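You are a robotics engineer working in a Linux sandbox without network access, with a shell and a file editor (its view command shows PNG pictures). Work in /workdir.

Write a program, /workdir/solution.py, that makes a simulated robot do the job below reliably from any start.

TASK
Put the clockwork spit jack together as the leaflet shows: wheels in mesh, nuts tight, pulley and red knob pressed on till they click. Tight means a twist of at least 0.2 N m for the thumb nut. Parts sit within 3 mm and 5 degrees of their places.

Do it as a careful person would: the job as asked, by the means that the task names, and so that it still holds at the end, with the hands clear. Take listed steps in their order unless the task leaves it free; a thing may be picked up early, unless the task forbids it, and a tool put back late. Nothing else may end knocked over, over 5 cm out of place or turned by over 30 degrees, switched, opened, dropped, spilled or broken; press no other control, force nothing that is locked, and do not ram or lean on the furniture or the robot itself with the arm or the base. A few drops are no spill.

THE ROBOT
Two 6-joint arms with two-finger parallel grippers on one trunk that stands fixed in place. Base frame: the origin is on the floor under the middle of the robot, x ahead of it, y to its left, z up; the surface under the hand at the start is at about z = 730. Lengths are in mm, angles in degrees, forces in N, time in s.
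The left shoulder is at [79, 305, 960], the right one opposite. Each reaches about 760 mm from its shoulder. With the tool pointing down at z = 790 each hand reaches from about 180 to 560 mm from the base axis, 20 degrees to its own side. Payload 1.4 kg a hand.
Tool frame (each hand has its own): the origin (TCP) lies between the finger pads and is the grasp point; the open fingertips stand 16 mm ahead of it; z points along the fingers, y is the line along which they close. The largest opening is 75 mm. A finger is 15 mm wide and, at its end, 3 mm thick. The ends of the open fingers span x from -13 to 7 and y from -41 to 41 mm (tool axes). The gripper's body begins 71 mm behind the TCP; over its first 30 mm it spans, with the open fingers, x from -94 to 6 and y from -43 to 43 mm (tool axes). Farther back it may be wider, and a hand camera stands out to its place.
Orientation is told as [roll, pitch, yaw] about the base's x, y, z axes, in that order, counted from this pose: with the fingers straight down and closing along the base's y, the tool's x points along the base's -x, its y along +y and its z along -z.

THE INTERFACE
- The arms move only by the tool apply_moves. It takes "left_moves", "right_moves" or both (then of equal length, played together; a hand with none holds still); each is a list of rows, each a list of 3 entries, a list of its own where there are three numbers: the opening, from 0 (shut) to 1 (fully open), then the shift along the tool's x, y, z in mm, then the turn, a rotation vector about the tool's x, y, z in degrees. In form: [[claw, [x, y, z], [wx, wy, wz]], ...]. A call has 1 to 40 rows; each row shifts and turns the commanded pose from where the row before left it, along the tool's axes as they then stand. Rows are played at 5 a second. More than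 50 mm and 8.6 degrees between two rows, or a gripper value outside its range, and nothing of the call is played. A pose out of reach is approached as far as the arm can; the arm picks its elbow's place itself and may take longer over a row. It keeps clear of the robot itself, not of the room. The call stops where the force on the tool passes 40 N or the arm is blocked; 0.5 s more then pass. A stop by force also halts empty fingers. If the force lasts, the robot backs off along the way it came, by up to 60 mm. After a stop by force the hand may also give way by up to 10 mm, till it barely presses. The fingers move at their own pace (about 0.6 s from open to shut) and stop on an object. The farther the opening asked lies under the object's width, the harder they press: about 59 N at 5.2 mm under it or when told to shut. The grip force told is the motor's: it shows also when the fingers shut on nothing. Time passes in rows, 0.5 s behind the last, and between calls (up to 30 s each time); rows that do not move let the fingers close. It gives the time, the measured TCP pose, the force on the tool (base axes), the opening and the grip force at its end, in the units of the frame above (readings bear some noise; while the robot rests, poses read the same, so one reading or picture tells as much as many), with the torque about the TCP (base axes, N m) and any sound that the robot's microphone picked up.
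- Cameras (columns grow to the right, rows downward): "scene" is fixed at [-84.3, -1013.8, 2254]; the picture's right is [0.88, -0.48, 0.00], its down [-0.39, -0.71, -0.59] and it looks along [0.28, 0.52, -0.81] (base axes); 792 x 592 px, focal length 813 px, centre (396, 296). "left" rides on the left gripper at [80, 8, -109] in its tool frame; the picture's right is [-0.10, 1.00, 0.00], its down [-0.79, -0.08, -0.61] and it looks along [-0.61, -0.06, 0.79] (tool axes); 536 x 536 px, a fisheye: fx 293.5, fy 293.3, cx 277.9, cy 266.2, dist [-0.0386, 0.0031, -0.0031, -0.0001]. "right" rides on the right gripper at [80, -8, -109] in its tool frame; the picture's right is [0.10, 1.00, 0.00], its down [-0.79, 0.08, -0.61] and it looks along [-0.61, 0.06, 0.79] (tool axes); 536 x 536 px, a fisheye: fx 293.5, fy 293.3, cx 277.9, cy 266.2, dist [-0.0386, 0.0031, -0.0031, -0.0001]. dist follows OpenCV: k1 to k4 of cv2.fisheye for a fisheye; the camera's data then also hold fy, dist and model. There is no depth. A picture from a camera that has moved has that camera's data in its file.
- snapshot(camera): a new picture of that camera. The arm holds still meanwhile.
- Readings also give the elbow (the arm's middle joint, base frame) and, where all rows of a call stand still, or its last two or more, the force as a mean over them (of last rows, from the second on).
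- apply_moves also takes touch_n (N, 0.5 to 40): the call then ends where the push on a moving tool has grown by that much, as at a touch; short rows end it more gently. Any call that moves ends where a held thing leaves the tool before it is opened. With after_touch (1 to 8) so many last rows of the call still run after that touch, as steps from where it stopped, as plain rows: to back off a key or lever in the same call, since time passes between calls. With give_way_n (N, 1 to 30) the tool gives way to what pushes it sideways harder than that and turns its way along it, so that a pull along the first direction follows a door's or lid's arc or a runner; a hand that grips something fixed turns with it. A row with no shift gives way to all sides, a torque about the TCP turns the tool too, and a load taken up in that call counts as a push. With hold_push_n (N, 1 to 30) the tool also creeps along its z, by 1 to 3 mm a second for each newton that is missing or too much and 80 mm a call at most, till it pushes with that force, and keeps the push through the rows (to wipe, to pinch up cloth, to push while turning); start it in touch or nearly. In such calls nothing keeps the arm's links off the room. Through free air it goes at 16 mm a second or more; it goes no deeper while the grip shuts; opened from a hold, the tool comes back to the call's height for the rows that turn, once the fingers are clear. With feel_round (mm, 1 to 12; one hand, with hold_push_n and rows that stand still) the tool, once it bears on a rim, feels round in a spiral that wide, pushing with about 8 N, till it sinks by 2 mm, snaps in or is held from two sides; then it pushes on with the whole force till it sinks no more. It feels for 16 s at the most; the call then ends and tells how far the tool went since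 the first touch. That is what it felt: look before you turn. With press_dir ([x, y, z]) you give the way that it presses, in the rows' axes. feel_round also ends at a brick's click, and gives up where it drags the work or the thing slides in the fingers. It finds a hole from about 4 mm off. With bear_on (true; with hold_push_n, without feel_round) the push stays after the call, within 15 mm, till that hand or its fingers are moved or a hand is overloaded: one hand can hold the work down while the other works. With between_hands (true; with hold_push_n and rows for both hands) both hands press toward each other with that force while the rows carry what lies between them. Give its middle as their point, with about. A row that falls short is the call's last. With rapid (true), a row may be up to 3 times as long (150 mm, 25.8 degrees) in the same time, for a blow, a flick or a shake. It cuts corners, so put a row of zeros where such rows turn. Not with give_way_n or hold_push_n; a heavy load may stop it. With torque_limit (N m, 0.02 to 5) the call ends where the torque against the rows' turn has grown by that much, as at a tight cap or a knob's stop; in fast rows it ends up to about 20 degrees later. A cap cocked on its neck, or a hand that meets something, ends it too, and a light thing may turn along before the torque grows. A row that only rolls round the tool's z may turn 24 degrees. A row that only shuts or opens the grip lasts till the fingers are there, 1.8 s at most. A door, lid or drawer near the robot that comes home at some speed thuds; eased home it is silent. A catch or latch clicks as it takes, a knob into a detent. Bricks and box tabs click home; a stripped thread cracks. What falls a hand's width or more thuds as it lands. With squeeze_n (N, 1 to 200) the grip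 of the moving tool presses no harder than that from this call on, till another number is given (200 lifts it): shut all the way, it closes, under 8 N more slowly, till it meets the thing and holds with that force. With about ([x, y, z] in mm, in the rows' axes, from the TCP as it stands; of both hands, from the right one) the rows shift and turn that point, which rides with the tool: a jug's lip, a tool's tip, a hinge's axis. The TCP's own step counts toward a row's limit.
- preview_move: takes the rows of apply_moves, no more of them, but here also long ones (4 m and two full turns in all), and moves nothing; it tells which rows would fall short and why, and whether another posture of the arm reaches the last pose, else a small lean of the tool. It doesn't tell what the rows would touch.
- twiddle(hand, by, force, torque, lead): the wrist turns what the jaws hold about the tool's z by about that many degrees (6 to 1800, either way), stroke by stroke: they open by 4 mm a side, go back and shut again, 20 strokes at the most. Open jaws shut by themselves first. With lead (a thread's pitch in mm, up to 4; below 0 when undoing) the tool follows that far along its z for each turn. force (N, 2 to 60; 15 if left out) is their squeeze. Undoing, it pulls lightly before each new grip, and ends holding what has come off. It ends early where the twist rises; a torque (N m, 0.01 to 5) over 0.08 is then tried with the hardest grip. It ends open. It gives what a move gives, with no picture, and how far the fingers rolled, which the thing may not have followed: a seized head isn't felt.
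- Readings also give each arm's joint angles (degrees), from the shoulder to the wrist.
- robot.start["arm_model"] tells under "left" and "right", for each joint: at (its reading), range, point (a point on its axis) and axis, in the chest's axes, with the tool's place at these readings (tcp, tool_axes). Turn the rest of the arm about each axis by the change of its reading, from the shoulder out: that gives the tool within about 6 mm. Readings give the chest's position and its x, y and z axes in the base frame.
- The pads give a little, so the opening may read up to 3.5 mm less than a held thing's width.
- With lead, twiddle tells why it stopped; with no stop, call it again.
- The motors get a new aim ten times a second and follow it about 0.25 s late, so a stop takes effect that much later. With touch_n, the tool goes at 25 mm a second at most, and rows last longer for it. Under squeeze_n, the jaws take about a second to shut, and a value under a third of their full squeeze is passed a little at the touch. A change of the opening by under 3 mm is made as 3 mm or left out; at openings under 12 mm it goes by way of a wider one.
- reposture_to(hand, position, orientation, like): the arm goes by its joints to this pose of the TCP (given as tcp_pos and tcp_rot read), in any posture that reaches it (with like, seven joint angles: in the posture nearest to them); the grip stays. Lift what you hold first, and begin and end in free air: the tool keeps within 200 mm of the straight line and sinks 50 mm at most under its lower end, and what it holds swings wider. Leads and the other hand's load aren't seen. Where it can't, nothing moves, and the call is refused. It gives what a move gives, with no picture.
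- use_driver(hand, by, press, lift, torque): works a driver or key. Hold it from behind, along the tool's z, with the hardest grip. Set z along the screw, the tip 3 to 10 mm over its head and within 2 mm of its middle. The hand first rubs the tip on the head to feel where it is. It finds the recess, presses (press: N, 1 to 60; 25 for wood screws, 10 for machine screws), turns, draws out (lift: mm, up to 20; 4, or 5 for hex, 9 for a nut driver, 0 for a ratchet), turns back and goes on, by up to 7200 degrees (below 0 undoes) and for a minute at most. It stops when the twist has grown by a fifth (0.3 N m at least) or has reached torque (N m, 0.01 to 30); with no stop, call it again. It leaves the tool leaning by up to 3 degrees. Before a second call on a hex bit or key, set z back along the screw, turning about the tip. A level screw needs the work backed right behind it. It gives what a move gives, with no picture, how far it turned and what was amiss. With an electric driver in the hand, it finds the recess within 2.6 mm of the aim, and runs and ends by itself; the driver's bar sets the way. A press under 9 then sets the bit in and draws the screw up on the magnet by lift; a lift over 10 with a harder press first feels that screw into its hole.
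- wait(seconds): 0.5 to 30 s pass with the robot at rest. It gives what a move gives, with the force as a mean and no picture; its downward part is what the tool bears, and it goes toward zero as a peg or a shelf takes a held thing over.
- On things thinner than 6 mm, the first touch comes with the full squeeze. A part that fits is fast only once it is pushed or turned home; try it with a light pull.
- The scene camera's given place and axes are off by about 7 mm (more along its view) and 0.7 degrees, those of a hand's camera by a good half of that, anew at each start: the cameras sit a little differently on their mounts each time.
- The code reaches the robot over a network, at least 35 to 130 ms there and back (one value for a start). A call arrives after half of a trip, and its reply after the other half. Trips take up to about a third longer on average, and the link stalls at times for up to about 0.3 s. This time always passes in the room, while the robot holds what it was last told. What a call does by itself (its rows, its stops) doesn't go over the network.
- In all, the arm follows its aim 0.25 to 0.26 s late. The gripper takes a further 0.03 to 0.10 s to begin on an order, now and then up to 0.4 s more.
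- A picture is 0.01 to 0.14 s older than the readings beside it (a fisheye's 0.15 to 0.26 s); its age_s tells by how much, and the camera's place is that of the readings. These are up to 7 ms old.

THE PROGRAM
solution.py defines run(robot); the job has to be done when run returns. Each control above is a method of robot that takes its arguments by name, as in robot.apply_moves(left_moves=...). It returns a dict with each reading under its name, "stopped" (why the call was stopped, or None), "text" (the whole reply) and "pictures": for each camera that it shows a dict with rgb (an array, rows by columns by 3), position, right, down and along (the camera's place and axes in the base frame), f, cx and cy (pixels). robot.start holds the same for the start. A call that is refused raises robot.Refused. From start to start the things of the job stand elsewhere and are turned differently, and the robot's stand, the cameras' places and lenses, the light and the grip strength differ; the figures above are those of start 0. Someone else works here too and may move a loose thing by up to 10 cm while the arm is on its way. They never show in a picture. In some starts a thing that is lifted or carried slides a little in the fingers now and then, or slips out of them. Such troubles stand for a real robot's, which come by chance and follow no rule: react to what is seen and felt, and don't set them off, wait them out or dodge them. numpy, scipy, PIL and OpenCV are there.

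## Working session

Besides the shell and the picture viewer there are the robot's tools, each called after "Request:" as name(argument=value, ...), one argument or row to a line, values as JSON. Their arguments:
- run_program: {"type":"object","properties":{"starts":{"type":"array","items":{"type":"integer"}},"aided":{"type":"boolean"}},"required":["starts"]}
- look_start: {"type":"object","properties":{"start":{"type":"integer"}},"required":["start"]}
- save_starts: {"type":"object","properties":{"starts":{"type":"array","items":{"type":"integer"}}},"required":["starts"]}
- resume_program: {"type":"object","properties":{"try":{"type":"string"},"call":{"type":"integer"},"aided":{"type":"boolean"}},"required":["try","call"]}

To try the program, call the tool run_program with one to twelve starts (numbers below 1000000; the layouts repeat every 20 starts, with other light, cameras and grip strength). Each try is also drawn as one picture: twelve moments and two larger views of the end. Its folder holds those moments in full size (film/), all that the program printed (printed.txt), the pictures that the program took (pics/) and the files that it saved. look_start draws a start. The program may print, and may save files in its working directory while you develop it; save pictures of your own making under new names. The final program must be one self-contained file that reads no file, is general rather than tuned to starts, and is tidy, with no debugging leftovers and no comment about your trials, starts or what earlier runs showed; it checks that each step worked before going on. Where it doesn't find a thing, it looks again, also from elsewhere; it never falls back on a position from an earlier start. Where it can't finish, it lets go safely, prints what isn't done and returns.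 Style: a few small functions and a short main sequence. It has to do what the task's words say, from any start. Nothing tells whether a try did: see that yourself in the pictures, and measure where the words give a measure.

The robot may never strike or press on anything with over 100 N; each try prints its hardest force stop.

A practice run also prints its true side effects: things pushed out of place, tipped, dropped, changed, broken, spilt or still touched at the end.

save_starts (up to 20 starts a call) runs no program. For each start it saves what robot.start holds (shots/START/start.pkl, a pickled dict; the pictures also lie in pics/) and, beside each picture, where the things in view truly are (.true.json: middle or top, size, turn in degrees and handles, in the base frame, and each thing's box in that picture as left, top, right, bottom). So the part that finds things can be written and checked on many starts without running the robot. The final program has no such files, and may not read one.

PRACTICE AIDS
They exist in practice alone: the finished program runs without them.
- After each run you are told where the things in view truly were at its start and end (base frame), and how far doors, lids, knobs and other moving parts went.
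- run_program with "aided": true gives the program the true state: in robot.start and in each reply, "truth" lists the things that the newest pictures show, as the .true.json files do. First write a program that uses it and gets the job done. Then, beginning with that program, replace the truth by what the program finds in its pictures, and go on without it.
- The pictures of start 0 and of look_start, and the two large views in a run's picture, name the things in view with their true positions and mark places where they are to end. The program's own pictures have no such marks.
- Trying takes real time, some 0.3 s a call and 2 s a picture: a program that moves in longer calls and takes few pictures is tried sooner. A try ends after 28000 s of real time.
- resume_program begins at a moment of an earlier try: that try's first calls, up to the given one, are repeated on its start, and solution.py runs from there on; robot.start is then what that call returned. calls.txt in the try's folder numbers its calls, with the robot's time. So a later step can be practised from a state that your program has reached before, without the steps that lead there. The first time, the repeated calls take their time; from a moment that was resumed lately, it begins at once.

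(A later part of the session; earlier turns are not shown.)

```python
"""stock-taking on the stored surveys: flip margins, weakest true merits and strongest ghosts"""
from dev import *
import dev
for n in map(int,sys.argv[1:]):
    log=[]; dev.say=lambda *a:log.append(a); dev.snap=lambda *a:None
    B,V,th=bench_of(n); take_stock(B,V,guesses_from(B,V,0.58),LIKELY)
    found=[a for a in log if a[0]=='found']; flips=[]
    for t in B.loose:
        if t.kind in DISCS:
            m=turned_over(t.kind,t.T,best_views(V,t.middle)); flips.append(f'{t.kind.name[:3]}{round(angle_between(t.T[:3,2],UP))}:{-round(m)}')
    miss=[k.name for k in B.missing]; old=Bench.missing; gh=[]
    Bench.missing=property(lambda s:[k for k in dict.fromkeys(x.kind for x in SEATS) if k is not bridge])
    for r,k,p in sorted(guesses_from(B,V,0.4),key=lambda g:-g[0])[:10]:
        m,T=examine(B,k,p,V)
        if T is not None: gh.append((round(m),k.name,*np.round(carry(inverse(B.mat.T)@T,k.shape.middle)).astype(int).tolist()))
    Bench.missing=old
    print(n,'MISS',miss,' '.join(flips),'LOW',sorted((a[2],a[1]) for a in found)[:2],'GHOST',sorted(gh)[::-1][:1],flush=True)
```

```bash
cd /workdir; cat src/57_find.py src/50_fit.py
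```

```text
# ---------------------------------------------------------------- telling the parts apart

# For each stuff, the mean of its tints against the mat's, and their spread.
TINTS = np.array([[(0.01, 0.66, -0.94, 1.8), (0.04, 0.17, 0.42, 0.7)], [(0.03, 0.04, -0.56, 2.1), (0.03, 0.10, 0.35, 0.6)],
                  [(0.05, 0.06, -1.70, 2.0), (0.08, 0.14, 0.37, 0.7)], [(-0.04, -0.19, -1.5, 1.3), (0.03, 0.06, 0.45, 0.7)],
                  [(0.48, 0.47, -1.28, 2.1), (0.10, 0.15, 0.30, 0.6)], [(0.11, 0.46, -0.99, 2.2), (0.04, 0.14, 0.42, 0.7)],
                  [(0.10, 0.44, -0.49, 1.4), (0.03, 0.06, 0.29, 0.6)], [(0.85, 0.06, -1.11, 2.4), (0.22, 0.09, 0.39, 0.6)],
                  [(0.00, 0.01, -0.10, 0.8), (0.02, 0.04, 0.25, 0.35)], [(0.11, 0.32, -0.42, 0.85), (0.04, 0.05, 0.24, 0.35)]], np.float32)
HALF, SHIFT = 50, 8    # the maps' half width in cells, and how many cells a match may shift
FACE_AREA = 8.0        # square millimetres of face that count like one millimetre of edge


def white_of(views, mat):
    """The mat's tints in the pictures of one camera."""
    points = carry(mat.T, [[x, y, 0] for x in range(-110, 111, 20) for y in range(-430, 431, 20)])
    tints = np.concatenate([sample(view.tints(), view.project(points)[None])[0][view.sees(points)] for view in views])
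    return np.median(tints, 0) * np.float32([1, 1, 1, 0])


@lru_cache(40)
def stuffs_in(view):
    """For every other pixel, how much speaks for each stuff, from -1 to 1; last, how likely it isn't mat or table."""
    tints = (view.tints() - view.arm.white)[::2, ::2]
    odds = np.dstack([1 / np.prod((1 + ((tints - mean) / spread) ** 2 / 5) ** 3 * spread, 2) for mean, spread in TINTS])
    odds /= odds.sum(2, keepdims=True)
    parts = odds[..., :MAT].sum(2)
    odds[..., STEEL] += 0.06 * odds[..., [WOOD, BEECH, BRONZE]].sum(2)    # it may mirror the table
    clues = np.dstack([np.clip(np.log(odds[..., :MAT] + 1e-6) / 2.5 + 1, -1, 1), parts])
    return (100 * clues).astype(np.int8)


def pick_out(image, pixels):
    column, row = np.clip(pixels.round().astype(int), 0, len(image) - 1).transpose(-1, *range(pixels.ndim - 1))
    return image[row, column]


def clutter(views, grid, bodies):
    """How surely something besides the bodies stands on each point of a level grid."""
    points = grid[:, :, None] + np.outer([-6, 6, 20, 34, 44], UP)
    pixels, votes, voters = np.indices((268, 268)).T.reshape(-1, 2) * 2.0, 0, 0
    for view in views:
        free = view.sees(view.eye + 900 * view.rays(pixels), bodies[1:]).reshape(268, 268).astype(np.uint8)
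        column, row = (view.trace(*bodies[0], spacing=1.5)[1] / 2).round().astype(int).T
        free[row, column] = 0
        at = view.project(points) / 2
        weight = pick_out(cv2.erode(free, np.ones((5, 5))), at) * np.clip((400 - np.linalg.norm(points - view.eye, axis=-1)) / 100, 0, 1)
        votes, voters = votes + weight * pick_out(stuffs_in(view)[..., -1], at) / 100, voters + weight
    share = cv2.GaussianBlur(votes, (0, 0), 1.2) / (cv2.GaussianBlur(voters, (0, 0), 1.2) + 0.5)
    return cv2.GaussianBlur(np.maximum(share.max(2), 1.3 * share.mean(2)), (0, 0), 1)


def directions(step):
    """Unit vectors all round, about so many degrees apart."""
    tilts = np.linspace(0, 180, 2 * round(90 / step) + 1)
    return np.array([turn(UP, azimuth) @ turn([0, 1, 0], tilt)[:, 2] for tilt in tilts
                     for azimuth in np.linspace(0, 360, int(360 / step * np.sin(np.radians(tilt))) + 1, endpoint=False)])


SIGHTS = directions(14)


@cache
def attitudes(kind):
    """The axes that a part may have, closely enough for a first match."""
    step, spins = (8 if kind.shape.radius > 22 else 12), (1 if len(kind.spins) > 2 else 18 // len(kind.spins))
    standing = [turn(UP, yaw) for yaw in range(0, 360 // len(kind.spins), 5 if spins > 1 else 360)]
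    ways = [way for way in directions(step)[1:] if kind.weight < 3 and (kind.flip is None or way[2] > -0.1)]
    return np.array(standing + [swing(UP, way) @ turn(UP, 20 * k) for way in ways for k in range(spins)], np.float32)


@cache
def looks(kind):
    """From each of the SIGHTS: points on the part's edges and their directions, points on its faces and their stuffs, and what each counts."""
    shape, found = kind.shape, []
    for way in SIGHTS:
        eye, step = shape.middle + 300 * way, shape.radius / 12
        points, along = shape.outline(np.eye(4), eye, step)
        shown = shape.cast(np.eye(4), eye, unit(points - eye))[0] > np.linalg.norm(points - eye, axis=1) - 0.8
        rays = unit(shape.middle + (np.indices((25, 25, 1)).T.reshape(-1, 3) - [12, 12, 0]) @ swing(UP, way).T * step - eye)
        depth, stuff = shape.cast(np.eye(4), eye, rays)
        edge, face = (np.flatnonzero(ok)[np.linspace(0, ok.sum() - 1, count).astype(int)] for ok, count in ((shown, 56), (stuff >= 0, 28)))
        found.append((np.vstack([points[edge], eye + rays[face] * depth[face, None]]), along[edge], stuff[face],
                      [shown.sum() * step / 56, (stuff >= 0).sum() * step ** 2 / 28 / FACE_AREA]))
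    return [np.array(column, np.float32) for column in zip(*found)]


class Evidence:
    """What speaks in a view for edges in eight directions and for each stuff, on a level plane round a centre."""

    def __init__(self, view, centre, blockers, cell=1.6):
        self.eye, self.centre, self.cell = view.eye.astype(np.float32), centre, cell
        picture, grid = top_view(view, centre[:2] - (HALF + 0.25) * cell, centre[:2] + (HALF - 0.5) * cell, centre[2], cell / 2)
        slopes, grid, angles = slopes_of(picture), grid[::2, ::2] + [cell / 4, cell / 4, 0], np.arange(8) * np.pi / 4
        across = np.maximum(2 * slopes @ np.float32([np.cos(angles), -np.sin(angles)]) - np.linalg.norm(slopes, axis=2, keepdims=True), 0)
        edges = cv2.resize(cv2.GaussianBlur(across / (across + 3.5 ** 2), (0, 0), 0.9), grid.shape[:2], interpolation=cv2.INTER_AREA)
        edges = 2 * (edges - 0.7 * cv2.GaussianBlur(edges, (0, 0), 2.5)) - 0.2
        free = view.sees((1.2 * grid - 0.2 * view.eye).reshape(-1, 3), blockers).reshape(*grid.shape[:2], 1)
        maps = np.dstack([60 * edges, 0.6 * pick_out(stuffs_in(view), view.project(grid) / 2)[..., :MAT]]) * free
        self.windows = sliding_window_view(maps.transpose(2, 0, 1).astype(np.int8, order="C"), (2 * SHIFT + 1,) * 2, (1, 2))

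    def support(self, kind, poses):
        """For each pose and each level shift of it, how many millimetres of edge, or their worth in faces, bear it out."""
        poses = poses.astype(np.float32)
        R, eye, centre = poses[:, :3, :3], self.eye, self.centre
        sights = (np.einsum("nji,nj->ni", R, eye - poses[:, :3, 3]) - kind.shape.middle) @ SIGHTS.T
        points, along, stuff, worth = (column[sights.argmax(1)] for column in looks(kind))
        rays, along = carry_all(poses, points) - eye, along @ R.transpose(0, 2, 1)
        slant = rays[..., :2] / (rays[..., 2:] + 1e-6)
        cells = (eye[:2] + slant * (centre[2] - eye[2]) - centre[:2]) / self.cell + (HALF - SHIFT + 0.5)
        cells = np.clip(cells, 0, 2 * (HALF - SHIFT) - 1).astype(int)
        along = along[..., :2] - slant[:, :along.shape[1]] * along[..., 2:]
        channel = np.c_[np.round(np.arctan2(along[..., 1], along[..., 0]) * 8 / np.pi) % 8, 8 + stuff].astype(int)
        parts = np.split(self.windows[channel, cells[..., 0], cells[..., 1]], [along.shape[1]], 1)
        return sum(part.sum(1, dtype=np.int16) * (worth[:, k, None, None] / 60) for k, part in enumerate(parts))


def cell_for(kind):
    return max(1.6, kind.shape.radius / 32)


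def matches(kind, R, floors, clues):
    """The best few poses of a part that has one of the axes R and rests on one of the floors, with their support by the clues."""
    poses = np.tile(np.eye(4, dtype=np.float32), (len(floors), len(R), 1, 1))
    poses[..., :3, :3], poses[..., :2, 3] = R, clues[0].centre[:2] - (R @ kind.shape.middle)[:, :2]
    poses[..., 2, 3] = np.subtract.outer(floors, (R[:, 2] @ kind.shape.corners.T).min(1))
    poses, scores = poses.reshape(-1, 4, 4), 0
    for k, clue in enumerate(clues):
        scores = scores + np.concatenate([clue.support(kind, part) for part in np.array_split(poses, len(poses) // 300 + 1)])
        best = np.argsort(-scores.max((1, 2)))[:max(30, len(poses) // (4 if k else 1))]
        poses, scores = poses[best], scores[best]
    shifts = np.transpose(np.unravel_index(scores.reshape(len(poses), -1).argmax(1), scores.shape[1:])) - SHIFT
    poses[:, :2, 3] += shifts * clues[0].cell
    return poses.astype(float), scores.max((1, 2)) / len(clues)


def recognise(kind, R, centre, floors, views, blockers):
    """How much speaks for a part near the centre, and its likeliest pose; R are the axes to begin from."""
    clues, guesses, best = [Evidence(view, centre, blockers, cell_for(kind)) for view in views], [], (0.0, None)
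    for T in matches(kind, R, floors, clues)[0]:
        if all((np.array(kind.apart(T, other)) > (3, 20)).any() or upright(T, 1) != upright(other, 1) for other in guesses):
            guesses.append(T)
    for guess in guesses[:5] + [T for T in guesses[5:] if upright(T, 1)][:1]:
        tilt = 0.3 if abs(guess[2, 2]) > 0.9998 else 8 if len(views) > 1 else 2
        T, share, _ = fit(kind.shape, guess, views, np.array([3, 3, 0.7 + tilt / 10, tilt, tilt, 8]), (3, 2, 1.5, 1, 1, 1), blockers)
        borne = np.mean([clue.support(kind, T[None])[0, SHIFT, SHIFT] for clue in clues])
        usual = 1.15 if upright(guess, 1) else 1 if T[2, 2] > -0.3 or kind.flip is not None else 0.9
        best = max(best, (share * borne * usual, kind.nearest(T, guess)), key=lambda b: b[0])
    return best


def best_views(views, point, count=6):
    """The views that show a point nearest and from the most sides."""
    around = point + 22 * np.vstack([np.eye(3), -np.eye(3)])
    merits = {view: view.sees(around).mean() ** 2 / np.linalg.norm(view.eye - point) ** 2 for view in views}
    chosen = []
    while len(chosen) < count and max(merits.values(), default=0) > 450 ** -2:
        chosen.append(max(merits, key=merits.get))
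        merits = {view: merit * min(1, 0.5 + angle_between(view.eye - point, chosen[-1].eye - point) / 60) for view, merit in merits.items() if view not in chosen}
    return chosen
# ---------------------------------------------------------------- fitting

LOOSE = np.array([20, 20, 20, 10, 10, 10.0])


def fit(shape, T, views, spread=LOOSE, blurs=(4, 3, 2, 1.5, 1, 1, 0.7), blockers=(), start=None):
    """Lays a thing's edges on those in the views, from a guess that is good to spread (mm and degrees).

    Gives the pose, the share of its edges that were found, and the information on the pose."""
    guess, T = T, T if start is None else start
    trust = np.diag(1 / np.square(spread)) if np.ndim(spread) == 1 else spread
    for blur in blurs:
        H, g, found, count = (sum(x) for x in zip(*[v.pull(shape, T, blockers, blur) for v in views]))
        T = nudged(T, np.linalg.solve(H + trust, g + trust @ gap(guess, T)))
    return T, found / max(count, 20), H


def trust_about(T, about, spread):
    """The information on a pose T whose doubts are given at another pose, in the axes of that one."""
    A = np.kron(np.eye(2), about[:3, :3].T) @ lever(about[:3, 3] - T[:3, 3])
    return A.T / np.square(spread) @ A


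def top_view(view, low, high, z, size):
    """The picture as it lies on a level plane, with x along rows and y along columns; and the plane's points."""
    grid = np.stack(np.meshgrid(np.arange(low[0], high[0], size), np.arange(low[1], high[1], size), [z], indexing="ij"), -1)[:, :, 0]
    return sample(view.rgb, view.project(grid)), grid
```

```bash
cd /workdir; export OMP_NUM_THREADS=1 OPENBLAS_NUM_THREADS=1; (time timeout 900 python3 -X faulthandler -c "
import faulthandler,sys; faulthandler.dump_traceback_later(100,repeat=True)
sys.argv=['x','1']; exec(open('ghost.py').read())") > v/g1.txt 2>&1 &
sleep 1; cd /workdir; cat t/common.py; cat ed.py; cat tr.sh l.sh st.py; cat dry.py
```

```text
import pickle,time,sys,io,glob,traceback,os,resource
np.set_printoptions(precision=1,suppress=True,linewidth=220,legacy='1.25')
cv2.setNumThreads(1)
G=globals()
class Rec:
    def __init__(s,robot,n=0): s.r=robot; s.start=robot.start; s.Refused=robot.Refused; s.n=n; s.f=open('log.txt','w',buffering=1); s.truth=robot.start.get('truth') or []; G['LOG']=s; s.clock=0
    def say(s,*a): print(f'[{s.n}]',*a,file=s.f)
    def __getattr__(s,name):
        def call(**k):
            r=getattr(s.r,name)(**k); s.n+=name!='preview_move'
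            if r.get('truth'): s.truth=r['truth']
            if name!='snapshot':
                side=k.get('hand') or ('left' if 'left_moves' in k else 'right'); o={a:b for a,b in k.items() if 'moves' not in a}; s.clock=r.get('clock')
                extra=[l for l in r['text'].split('\n') if l and 'joints allow' not in l and 'stops so far' not in l and not l.startswith(('left_','right_','clock','chest','truth'))]
                s.say(side[0],len(k.get(side+'_moves',[])),o or '',r.get(side+'_tcp_pos'),'F',r.get(side+'_wrist_force'),'M',r.get(side+'_torque'),'w',r.get(side+'_gripper_width'),r.get(side+'_gripper_force'),'!! '*bool(extra)+' | '.join(extra)[:300])
            return r
        return call
def say(*a): LOG.say('##',*a)
class Pk(pickle.Pickler):
    def persistent_id(s,o):
        if isinstance(o,(Rec,)): return 'LOG'
        if isinstance(o,Seat): return ('seat',SEATS.index(o))
        if isinstance(o,(type,Shape,Kind)):
            for k,v in G.items():
                if v is o: return k
class Upk(pickle.Unpickler):
    def persistent_load(s,k): return SEATS[k[1]] if isinstance(k,tuple) else G[k]
def keep(name,o):
    o.known=(None,None)
    for a in o.arms: a.picture=dict(a.picture,rgb=np.zeros((536,536,0),np.uint8))
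    Pk(open(f'{name}.pk','wb')).dump((LOG.n,o)); say('=====',name,'clock',LOG.clock,'cpu',round(time.process_time()),'MB',resource.getrusage(0).ru_maxrss//1024,time.strftime('%H:%M'))
def back(robot,path):
    Rec(robot); LOG.n,o=Upk(open(path,'rb')).load()
    for a in o.arms: a.clicked=False; a.wish=None; a.shunned=[]
    return o
def snap(v,c,half,things,name):
    c=np.array(c,float); z=unit(c-v.eye); x=unit(np.cross(z,UP)) if abs(z[2])<0.97 else unit(np.cross(v.T[:3,1],z)); y=np.cross(z,x); scale=150/half
    a,b=np.meshgrid((np.arange(300)-150)/scale,(np.arange(300)-150)/scale); im=cv2.remap(v.rgb,v.project(c+a[...,None]*x+b[...,None]*y).astype(np.float32),None,cv2.INTER_CUBIC)
    im=(255*(im/255)**.65).astype(np.uint8); L=np.linalg.norm(c-v.eye)
    for k,(s,T) in enumerate(things):
        for p in v.trace(s,T,[t for j,t in enumerate(things) if j!=k],2.5)[0]-v.eye:
            u=int(round(p@x/(p@z)*L*scale+150)); w=int(round(p@y/(p@z)*L*scale+150))
            if 0<=u<299 and 0<=w<299: im[w:w+1+(half<60),u:u+1+(half<60)]=[(0,255,0),(255,0,255),(0,255,255),(255,0,0)][k%4]
    cv2.putText(im,f'{LOG.n} {name}',(2,14),0,.5,(255,255,0),1); cv2.imwrite(f'x{LOG.n:04d}_{name.split()[0]}.jpg',im[...,::-1])
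    with open('views.pk','ab') as f: pickle.dump((LOG.n,name,v.arm.side,v.q,v.width,v.T,[T for s,T in things],LOG.truth),f)
_persist=persist
def persist(bench,step,*a):
    keep('s%d'%SEATS.index(a[0]) if a else step.__name__,bench); return _persist(bench,step,*a)
_run=run
def run(robot):
    try: _run(Rec(robot))
    except Exception: say('CRASH',traceback.format_exc()); raise
    say('===== finished',LOG.clock,round(time.process_time()),time.strftime('%H:%M'))
def resume(robot,path,last=17):
    B=back(robot,path); name=os.path.basename(path)[:-3]; first=int(name[1:]) if name[0]=='s' else 0
    try:
        if name=='bring_frame': persist(B,bring_frame)
        for seat in SEATS[first:last]: persist(B,fill,seat)
        keep('s%d'%last,B)
    except Exception: say('CRASH',traceback.format_exc()); raise
    for a in B.arms: B.park(a)
import glob
def sub(old,new,count=1):
    hits=[f for f in sorted(glob.glob('/workdir/src/*.py')) if old in open(f).read()]
    assert len(hits)==1 and (count!=1 or open(hits[0]).read().count(old)==1),(len(hits),old)
    s=open(hits[0]).read(); open(hits[0],'w').write(s.replace(old,new))
def fn(name,new):
    """replaces a top-level function (or a method, given with its indent) by new text"""
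    import re
    ind=name[:len(name)-len(name.lstrip())]; name=name.strip()
    pat=re.compile(rf'^{ind}def {name}\(.*?(?=^\s{{0,{len(ind)}}}[^\s]|\Z)' if 0 else rf'^{ind}def {name}\([^\n]*\n(?:{ind}    [^\n]*\n|\n(?={ind}    ))*',re.M)
    hits=[f for f in sorted(glob.glob('/workdir/src/*.py')) if pat.search(open(f).read())]
    assert len(hits)==1,(name,hits)
    s=open(hits[0]).read(); assert len(pat.findall(s))==1,name
    open(hits[0],'w').write(pat.sub(lambda m:(new.strip('\n')+'\n') if new else '',s))
#!/bin/bash
# tr.sh run : checkpoints and troubles, repeats folded
for d in /workdir/runs/$1*; do echo "--- ${d##*/}"; grep -E "TROUBLE|CRASH|SLID|!!|=====" $d/log.txt | grep -v "torque" | grep -v "!! [^|]*stops so far[^|]*$" | sed -E 's/## in hand.*SLID/SLID/; s/ [lr] [0-9]+ .*!! / /; s/## TROUBLE //; s/heard: //' | cut -c1-70 | awk '/=====/{printf "%s%s ", $4,$1; last=""; next}{n=$1; $1=""; if($0!=last) printf "<%s%s> ", n,$0; else printf "+"; last=$0}'; echo; done
L() { awk -F"[][]" -v a=$2 -v b=$3 '$2>=a && $2<=b' /workdir/runs/$1/log.txt | sed -E "s/!! stops so far: [0-9]+(, the hardest at [0-9]+ N)? *$//; s/array//g" | cut -c1-${4:-170}; }
#!/usr/bin/env python3
"""st.py runprefix... : per part statistics from logs"""
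import sys,glob,re,numpy as np,collections
D=collections.defaultdict(list)
def nums(s): return [float(x) for x in re.findall(r'-?\d+\.?\d*(?:e-?\d+)?',s)]
for d in sorted(d for p in sys.argv[1:] for d in glob.glob(f'runs/{p}*')):
    part=None; taps=[]; sl=0
    for l in open(d+'/log.txt'):
        m=re.match(r'\[(\d+)\] ## (\w+) ?(.*)',l)
        if not m: continue
        n,k,r=m.groups()
        if k=='plan': part=re.match(r'[a-z ]+',r).group().strip(); taps=[]; sl=0; hand=[]
        if k=='in': 
            v=nums(r); hand.append(v)
        if k=='tap': taps.append(nums(r))
        if k=='slide': sl+=1
        if k=='end':
            rim=[t[5] for t in taps[:-1]]
            D[part].append(f"{d.split('start')[1]}:t{len(taps)} r{np.median(rim) if rim else np.nan:.1f} in({taps[-1][3]:.0f},{taps[-1][4]:.0f},{taps[-1][5]:.1f}) s{sl} e{nums(r)[2]:.1f} h"+'/'.join(f'{h[0]:.0f}' for h in hand))
        if k=='height':
            v=nums(r); D[part][-1]+=f' H{int(v[0])}:{max(v[1:11:2]):.2f},{v[13]:.1f}'
for p,v in D.items(): print(p.upper(),' | '.join(v))
"""planner dry run on stored stock"""
from dev import *
import dev,time,sys
def dry(n):
    A,V,F,M,th=cached(n); B=Bench.__new__(Bench); B.arms=list(A.values()); B.mat=Thing(MAT_SHAPE,M); B.frame=Thing(FRAME,F,frame); B.known=(None,None); B.lost={}
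    B.things=[B.frame]+[Thing(K[k].shape,T,K[k]) for k,T in pickle.load(open(f'v/S{n}.pkl','rb')) if k!='frame']
    for t in B.things: t.T=raised(t.T,max(0,TABLE_TOP-carry(t.T,t.shape.corners)[:,2].min()))
    out=[]; t0=time.time()
    def fetch(choose,goal):
        txt=''
        for it in range(5):
            thing=choose(); tilt=round(angle_between(thing.T[:3,2],UP))
            arm,grasp,stops=plan(B,thing,goal)
            c=hardship(arm,B.relief(),[grasp],thing.T[None],25)[0,0]
            B.things.remove(thing); arm.thing,arm.held,arm.width=thing,inverse(grasp.T),grasp.width-1
            stop,end=next_stop(B,arm,stops); c2=hardship(arm,B.relief(),[grasp],end[None],stop.rise,stop.final)[0,0]
            txt+=f"T{tilt}{arm.side[0]}:{c:.0f}/{c2:.0f}{'^'*int(not stop.final and end[2,3]>790)} "
            arm.thing=None; thing.T=end if stop.final or not upright(end,thing.kind.lean+1) else level(end,carry(end,thing.shape.corners)[:,2].min()); B.things.append(thing)
            if stop is goal:
                if it or c+c2>5: out.append(thing.kind.name+' '+txt)
                return thing
        raise Stuck('no end '+txt)
    site=choose_site(B); out.append(f'site {site[:2,3]}')
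    try:
        while thing:=in_the_way(B,site):
            stops=list(rests(thing,free_spots(B,thing),False))
            aside=Stop(np.concatenate([s.poses for s in stops]),np.concatenate([s.extra for s in stops]),25,False)
            out.append('aside '+thing.kind.name); fetch(lambda:thing,aside)
        yaws = np.arange(0, 360, 15); poses = np.array([site @ pose(R=turn(UP, yaw)) for yaw in yaws])
        free = (B.relief(B.frame).room(poses, FRAME.skin(6.0)) > 4) | (yaws % 180 == 0)
        goal = Stop(poses[free], np.where(yaws % 180, 3 * REGRASP + np.abs(wrap(yaws, 180)) / 10, yaws / 90)[free], 45, False)
        for _ in range(3):
            if min(frame.apart(B.frame.T, T) @ np.array([1, 4]) for T in poses[::12]) > 40: fetch(lambda:B.frame,goal); out.append(f'yaw {heading(B.frame.T[:3,0]):.0f}')
    except Stuck as e: out.append('STUCK '+str(e)); B.frame.T=site
    for seat in SEATS:
        try:
            thing=fetch(lambda:part_for(B,seat),seat_stop(B,seat)); thing.seat=seat
            if seat.kind is nut:
                L=max(len(sweep(B,a,thing)) for a in B.arms)
                if L<20: out.append(f'sweep {L}')
        except Stuck as e:
            out.append('STUCK '+str(e))
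            for a in B.arms: a.thing=None
    print(n,f'{time.time()-t0:.0f}s',' | '.join(out),flush=True)
for n in map(int,sys.argv[1:]): dry(n)
```

```bash
cd /workdir; cat v/g1.txt | grep -v "^  File \"/nix" | head -40; grep -h "## jack" runs/031*/log.txt runs/032*/log.txt | python3 -c "
import sys,re,numpy as np
A=np.array([[float(x) for x in re.findall(r'-?\d+\.?\d*(?:e[-+]?\d+)?',l.split('jack')[1])] for l in sys.stdin if l.count('[')==2])
A=A[A[:,0]>0.32]
print(len(A)); print(np.percentile(A,[1,5,25,50,75,95,99],axis=0).round(2))"; python3 st.py 031 032 | cut -c1-900
```

```text
448
[[ 0.37 -3.3  -2.45 -0.45 -0.5  -0.4  -0.45]
 [ 0.43 -2.1  -1.5   0.24 -0.3  -0.2  -0.3 ]
 [ 0.51 -0.8  -0.62  0.9  -0.1  -0.1  -0.1 ]
 [ 0.57 -0.3  -0.1   1.6   0.   -0.    0.  ]
 [ 0.62  0.2   0.4   2.4   0.1   0.1   0.1 ]
 [ 0.68  1.2   1.9   3.7   0.3   0.3   0.2 ]
 [ 0.77  1.85  3.25  4.65  0.6   0.5   0.55]]
SPRING BARREL 1:t1 rnan in(-1,1,-10.3) s6 e-1.0 h120/72 H1:0.25,-0.1 H4:0.43,0.8 | 13:t1 rnan in(-0,0,-9.9) s6 e-0.7 h139/74 H1:0.30,0.5 H4:0.40,0.9 | 17:t1 rnan in(0,0,-8.6) s6 e-0.5 h130/75 H1:0.42,0.1 | 6:t2 r-0.2 in(0,0,-9.9) s6 e-0.9 h123/83 H1:0.37,0.1 | 9:t1 rnan in(0,0,-9.6) s6 e-0.6 h154/77 H1:0.33,1.1 | 0:t1 rnan in(-0,0,-9.1) s6 e0.0 h142/115 H1:0.44,0.1 | 2:t1 rnan in(-1,-2,-8.8) s6 e-0.6 h120/84 H1:0.32,0.8 | 3:t1 rnan in(-0,0,-9.4) s6 e0.8 h136/70 H1:0.30,0.6 H4:0.38,0.7 | 4:t1 rnan in(-1,-1,-10.6) s6 e-0.8 h126/101 H1:0.36,0.4 | 5:t1 rnan in(-1,-0,-8.8) s6 e-0.5 h132/69 H1:0.25,0.3 H4:0.37,0.7 | 8:t2 r0.7 in(1,-0,-9.7) s7 e-0.1 h157/152 H1:0.50,0.5
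LARGE WHEEL 1:t2 r0.5 in(0,-0,-7.4) s3 e0.5 h81/27 H1:0.39,-0.5 | 13:t1 rnan in(-0,-0,-9.7) s5 e0.0 h109/24 H1:0.36,0.1 | 17:t1 rnan in(-0,-0,-9.5) s3 e-0.0 h124/42 H1:0.45,-0.1 | 6:t1 rnan in(0,-0,-9.1) s4 e-0.2 h81/60 H1:0.50,-0.2 | 9:t1 rnan in(0,-0,-9.1) s3 e-0.5 h53/31 H1:0.40,0.1 | 0:t2 r0.1 in(-0,0,-10.0) s3 e0.4 h135/59 H1:0.42,-0.0 | 2:t1 rnan in(-0,-1,-7.9) s4 e-0.5 h92/33 H1:0.38,0.8 | 3:t1 rnan in(-0,0,-9.2) s3 e-0.0 h95/35 H1:0.35,0.2 | 4:t2 r0.1 in(0,1,-10.8) s5 e0.2 h116/51 H1:0.41,-0.1 | 5:t1 rnan in(-0,0,-8.1) s3 e0.3 h81/23 H1:0.26,-0.2 H4:0.40,0.2 | 8:t1 rnan in(-0,0,-9.0) s3 e0.3 h79/37 H1:0.45,0.2
SMALL WHEEL 1:t1 rnan in(-0,-0,-8.7) s3 e0.8 h46/11 H1:0.32,0.6 | 13:t1 rnan in(-1,-0,-9.5) s4 e0.1 h58/29 H1:0.38,1.1 | 17:t1 rnan in(-1,-0,-8.6) s3 e0.8 h68/26 H1:0.35,0.5 | 6:t3 r0.8 in(-0,-0,-9.9) s3 e0.7 h37/20 H1:0.36,0.4 | 9:t1 rnan in(0,-0,-9.2) s3 e-0.2 h71/22 H1:0.35,0.7 | 0:t1 rnan in(-1,-0,-8.4) s3 e-0.4 h45/22 H1:0.38,0.3 | 2:t1 rnan in(0,-1,-6.4) s5 e-0.5 h86/25 H1:0.30,0.4 | 3:t1 rnan in(-0,-0,-8.9) s3 e-1.1 h72/26 H1:0.30,0.6 | 4:t1 rnan in(0,-1,-6.2) s3 e0.4 h90/37 H1:0.40,1.5 | 5:t1 rnan in(-1,-1,-10.3) s3 e-0.0 h48/27 H1:0.35,0.7 | 8:t1 rnan in(-1,-1,-8.1) s3 e-0.3 h65/23 H1:0.38,0.7
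FLY 1:t3 r-0.9 in(-1,0,-9.1) s3 e-0.9 h48/14 H1:0.28,1.3 H4:0.27,-0.4 | 13:t1 rnan in(-0,-1,-8.8) s3 e-1.5 h76/8 H1:0.28,0.2 H4:0.27,0.5 | 17:t1 rnan in(0,0,-8.4) s3 e-0.5 h55/6 H1:0.30,0.2 H4:0.26,-0.5 | 6:t1 rnan in(0,-0,-10.3) s5 e-1.3 h42/11 H1:0.30,1.4 | 9:t4 r-0.1 in(0,-0,-9.9) s3 e-0.0 h62/9 H1:0.32,1.3 | 0:t1 rnan in(1,-1,-9.5) s3 e0.2 h67/37 H1:0.30,0.1 H4:0.31,0.2 | 2:t1 rnan in(0,-1,-7.4) s3 e-0.1 h51/21 H1:0.24,1.8 H4:0.30,-0.3 | 3:t1 rnan in(0,0,-7.8) s5 e0.5 h41/5 H1:0.25,-0.2 H4:0.31,-0.4 | 4:t1 rnan in(-0,-0,-10.3) s3 e-1.5 h62/72 H1:0.22,0.1 H4:0.36,-0.4 | 5:t1 rnan in(-1,-1,-8.0) s4 e0.7 h31/16 H1:0.30,-0.1 | 8:t3 r0.5 in(-0,-0,-9.7) s3 e0.5 h53/19 H1:0.27,-0.3 H4:0.33,-0.5
PILLAR 1:t1 rnan in(-0,-0,-9.1) s5 e-0.8 h57/33 H1:0.36,-0.1 | 1:t4 r-0.7 in(0,-0,-8.2) s5 e-0.8 h26/1 H1:0.41,0.1 | 1:t1 rnan in(-0,0,-10.8) s5 e-1.8 h14/20 H1:0.42,0.0 | 13:t1 rnan in(0,-1,-8.6) s5 e-1.3 h85/24 H1:0.31,0.1 | 13:t1 rnan in(0,0,-8.0) s5 e-1.1 h71/17 H1:0.33,4.1 H4:0.35,0.0 | 13:t1 rnan in(0,-1,-9.4) s5 e-0.9 h36/37 H1:0.33,-0.4 | 17:t1 rnan in(-1,-0,-11.5) s5 e-0.1 h43/34 H1:0.44,-0.2 | 17:t1 rnan in(-0,1,-11.0) s5 e-0.3 h57/22 H1:0.40,-0.1 | 17:t1 rnan in(-0,0,-8.4) s5 e0.1 h62/32 H1:0.47,-0.2 | 6:t1 rnan in(0,-1,-8.9) s5 e-2.4 h46/23 H1:0.49,-0.2 | 6:t1 rnan in(-0,0,-8.9) s5 e-1.1 h41/6 H1:0.39,0.2 | 6:t1 rnan in(-0,-0,-8.4) s5 e-1.1 h39/35 H1:0.47,-0.5 | 9:t2 r-0.1 in(1,1,-9.8) s5 e-0.1 h55/41 H1:0.33,-0.2 | 9:t10 r-1.8 in(-0,-5,-11.5) s7 e-1.8 h50/23 H1:0.34,-0.3 | 0:t1 rnan in(1,0,-8.4) s5 e-1.1 h50/76 H1:0.47,-0.2 | 0:t3 r-0.9 in(0,-0,-11.5) s5 e0.1 h43/33 H1:0.43,
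BRIDGE 1:t1 rnan in(-2,-2,-8.3) s4 e-0.2 h267/235 H1:0.44,-0.2 | 13:t1 rnan in(-0,-1,-10.4) s4 e0.1 h317/205 H1:0.53,1.9 H4:0.45,-0.0 | 17:t1 rnan in(-2,-2,-8.5) s4 e-0.7 h282/254 H1:0.44,-0.4 | 6:t1 rnan in(-1,-0,-9.4) s4 e1.2 h291/188 H1:0.52,2.6 H4:0.44,0.1 | 0:t1 rnan in(1,-0,-7.6) s8 e1.4 h293/301 H1:0.53,2.1 H4:0.51,0.1 | 3:t1 rnan in(-1,-1,-9.0) s5 e0.7 h252/184 H1:0.51,1.9 H4:0.46,0.2 | 5:t1 rnan in(-0,-1,-9.6) s4 e1.2 h263/151 H1:0.38,3.7 H4:0.36,0.3
THUMB NUT 1:t1 rnan in(1,-1,-7.1) s0 e4.2 h57/56 H1:0.51,-0.5 H1:0.40,-1.6 | 1:t4 r-0.6 in(-1,-0,-5.6) s0 e5.7 h68/79 H1:0.56,-0.9 H1:0.36,-0.6 | 1:t3 r-2.3 in(0,1,-7.6) s0 e3.7 h90/40 H1:0.42,-1.0 H1:0.43,-0.9 | 13:t1 rnan in(1,-0,-6.9) s0 e4.4 h64/62 H1:0.49,-0.6 H1:0.40,-1.2 | 13:t1 rnan in(0,-0,-5.5) s0 e5.8 h21/30 H1:0.36,-0.1 H1:0.34,-1.3 | 13:t1 rnan in(0,0,-6.9) s0 e4.4 h72/58 H1:0.39,-0.5 H1:0.47,-0.9 | 17:t2 r-0.6 in(1,-1,-5.9) s0 e5.4 h61/40 H1:0.42,0.0 H1:0.43,-1.4 | 17:t2 r-0.1 in(-0,1,-4.9) s0 e6.4 h46/54 H1:0.41,-0.5 H1:0.35,-0.6 | 17:t2 r-2.6 in(1,1,-7.7) s0 e3.6 h77/43 H1:0.30,-0.9 H1:0.47,-0.7 | 6:t1 rnan in(0,-0,-5.8) s0 e5.5 h71/59 H1:0.49,-1.1 H1:0.48,-0.9 | 6:t2 r-1.1 in(-0,-1,-6.4) s0 e4.9 h53/61 H1:0.51,-0.4 H1:0.44,0.4 | 6:t1 rnan in(0,1,-6.6) s0 e4.7 h77/46 H1:0.36,-0.9 H1:0.48,-1.4 | 0:t3 r-2.3 in(2,1,-7.0) s0 e4.3 h63/55 H1:0.46,-0.5 H1:0.42,-1.0 | 0:t2 r-0.9 
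RATCHET 1:t2 r-0.2 in(-1,0,-10.6) s1 e0.0 h43/26 H1:0.36,0.1 | 13:t1 rnan in(0,0,-10.9) s1 e-0.5 h36/18 H1:0.27,-0.3 H4:0.35,-0.0 | 17:t1 rnan in(0,-0,-10.1) s1 e-0.0 h46/17 H1:0.31,0.2 | 6:t1 rnan in(-0,-0,-9.0) s1 e-1.0 h42/19 H1:0.30,-0.2 H4:0.45,0.2 | 5:t3 r-1.2 in(1,-2,-8.8) s1 e-1.4 h43/13 H1:0.24,0.2 H4:0.33,-0.2
PAWL 1:t2 r-1.1 in(1,2,-10.8) s1 e-0.9 h23/4 H1:0.39,0.3 | 13:t1 rnan in(1,0,-9.9) s1 e0.4 h10/2 H1:0.38,-0.1 | 17:t2 r0.1 in(0,0,-9.8) s1 e0.8 h32/9 H1:0.38,0.5 | 6:t2 r0.2 in(0,0,-11.0) s1 e0.4 h9/8 H1:0.55,-0.3 | 5:t3 r-0.6 in(0,2,-9.5) s1 e-0.5 h2/1 H1:0.40,-0.0
KEY 1:t3 r-1.2 in(0,0,-9.7) s1 e-1.7 h49/18 H1:0.43,-0.6 | 13:t7 r-1.6 in(-1,0,-13.0) s1 e-1.4 h35/25 H1:0.41,-0.7 | 17:t7 r0.1 in(-0,1,-8.6) s1 e-0.0 h56/25 H1:0.38,-0.3 | 6:t1 rnan in(-0,-0,-9.1) s1 e-0.8 h53/26 H1:0.42,1.5 | 5:t6 r0.1 in(0,0,-8.0) s1 e-0.0 h37/14 H1:0.35,-0.3
PULLEY 1:t1 rnan in(-1,0,-8.8) s0 e-3.6 h86/23 H1:0.69,-0.9 | 13:t1 rnan in(0,1,-7.2) s0 e-2.9 h79/51 H1:0.74,-0.4 | 17:t2 r-0.8 in(-0,-0,-8.3) s0 e-2.7 h23/37 H1:0.66,-0.4 | 6:t1 rnan in(0,0,-7.8) s0 e-2.7 h81/44 H1:0.70,-0.4
BELL 1:t1 rnan in(0,-0,-9.3) s1 e-1.1 h135/51 H1:0.38,-0.4 | 13:t1 rnan in(1,1,-10.7) s1 e-1.3 h166/91 H1:0.49,-1.1 | 17:t2 r-0.7 in(-0,-1,-10.3) s1 e-0.5 h169/106 H1:0.42,-0.5 | 6:t1 rnan in(-0,1,-10.7) s1 e-0.9 h112/133 H1:0.43,-0.3
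RED KNOB 1:t1 rnan in(1,1,-6.0) s0 e-2.0 h32/23 H1:0.78,0.5 | 13:t13 r-6.2 in(1,3,-6.3) s0 e-2.2 h23/10 H1:0.69,1.7 | 17:t1 rnan in(-0,-0,-5.1) s0 e-2.0 h27/28 H1:0.76,-0.0 | 6:t4 r-1.4 in(1,2,-6.1) s0 e-2.6 h37/21 H1:0.69,0.4
```

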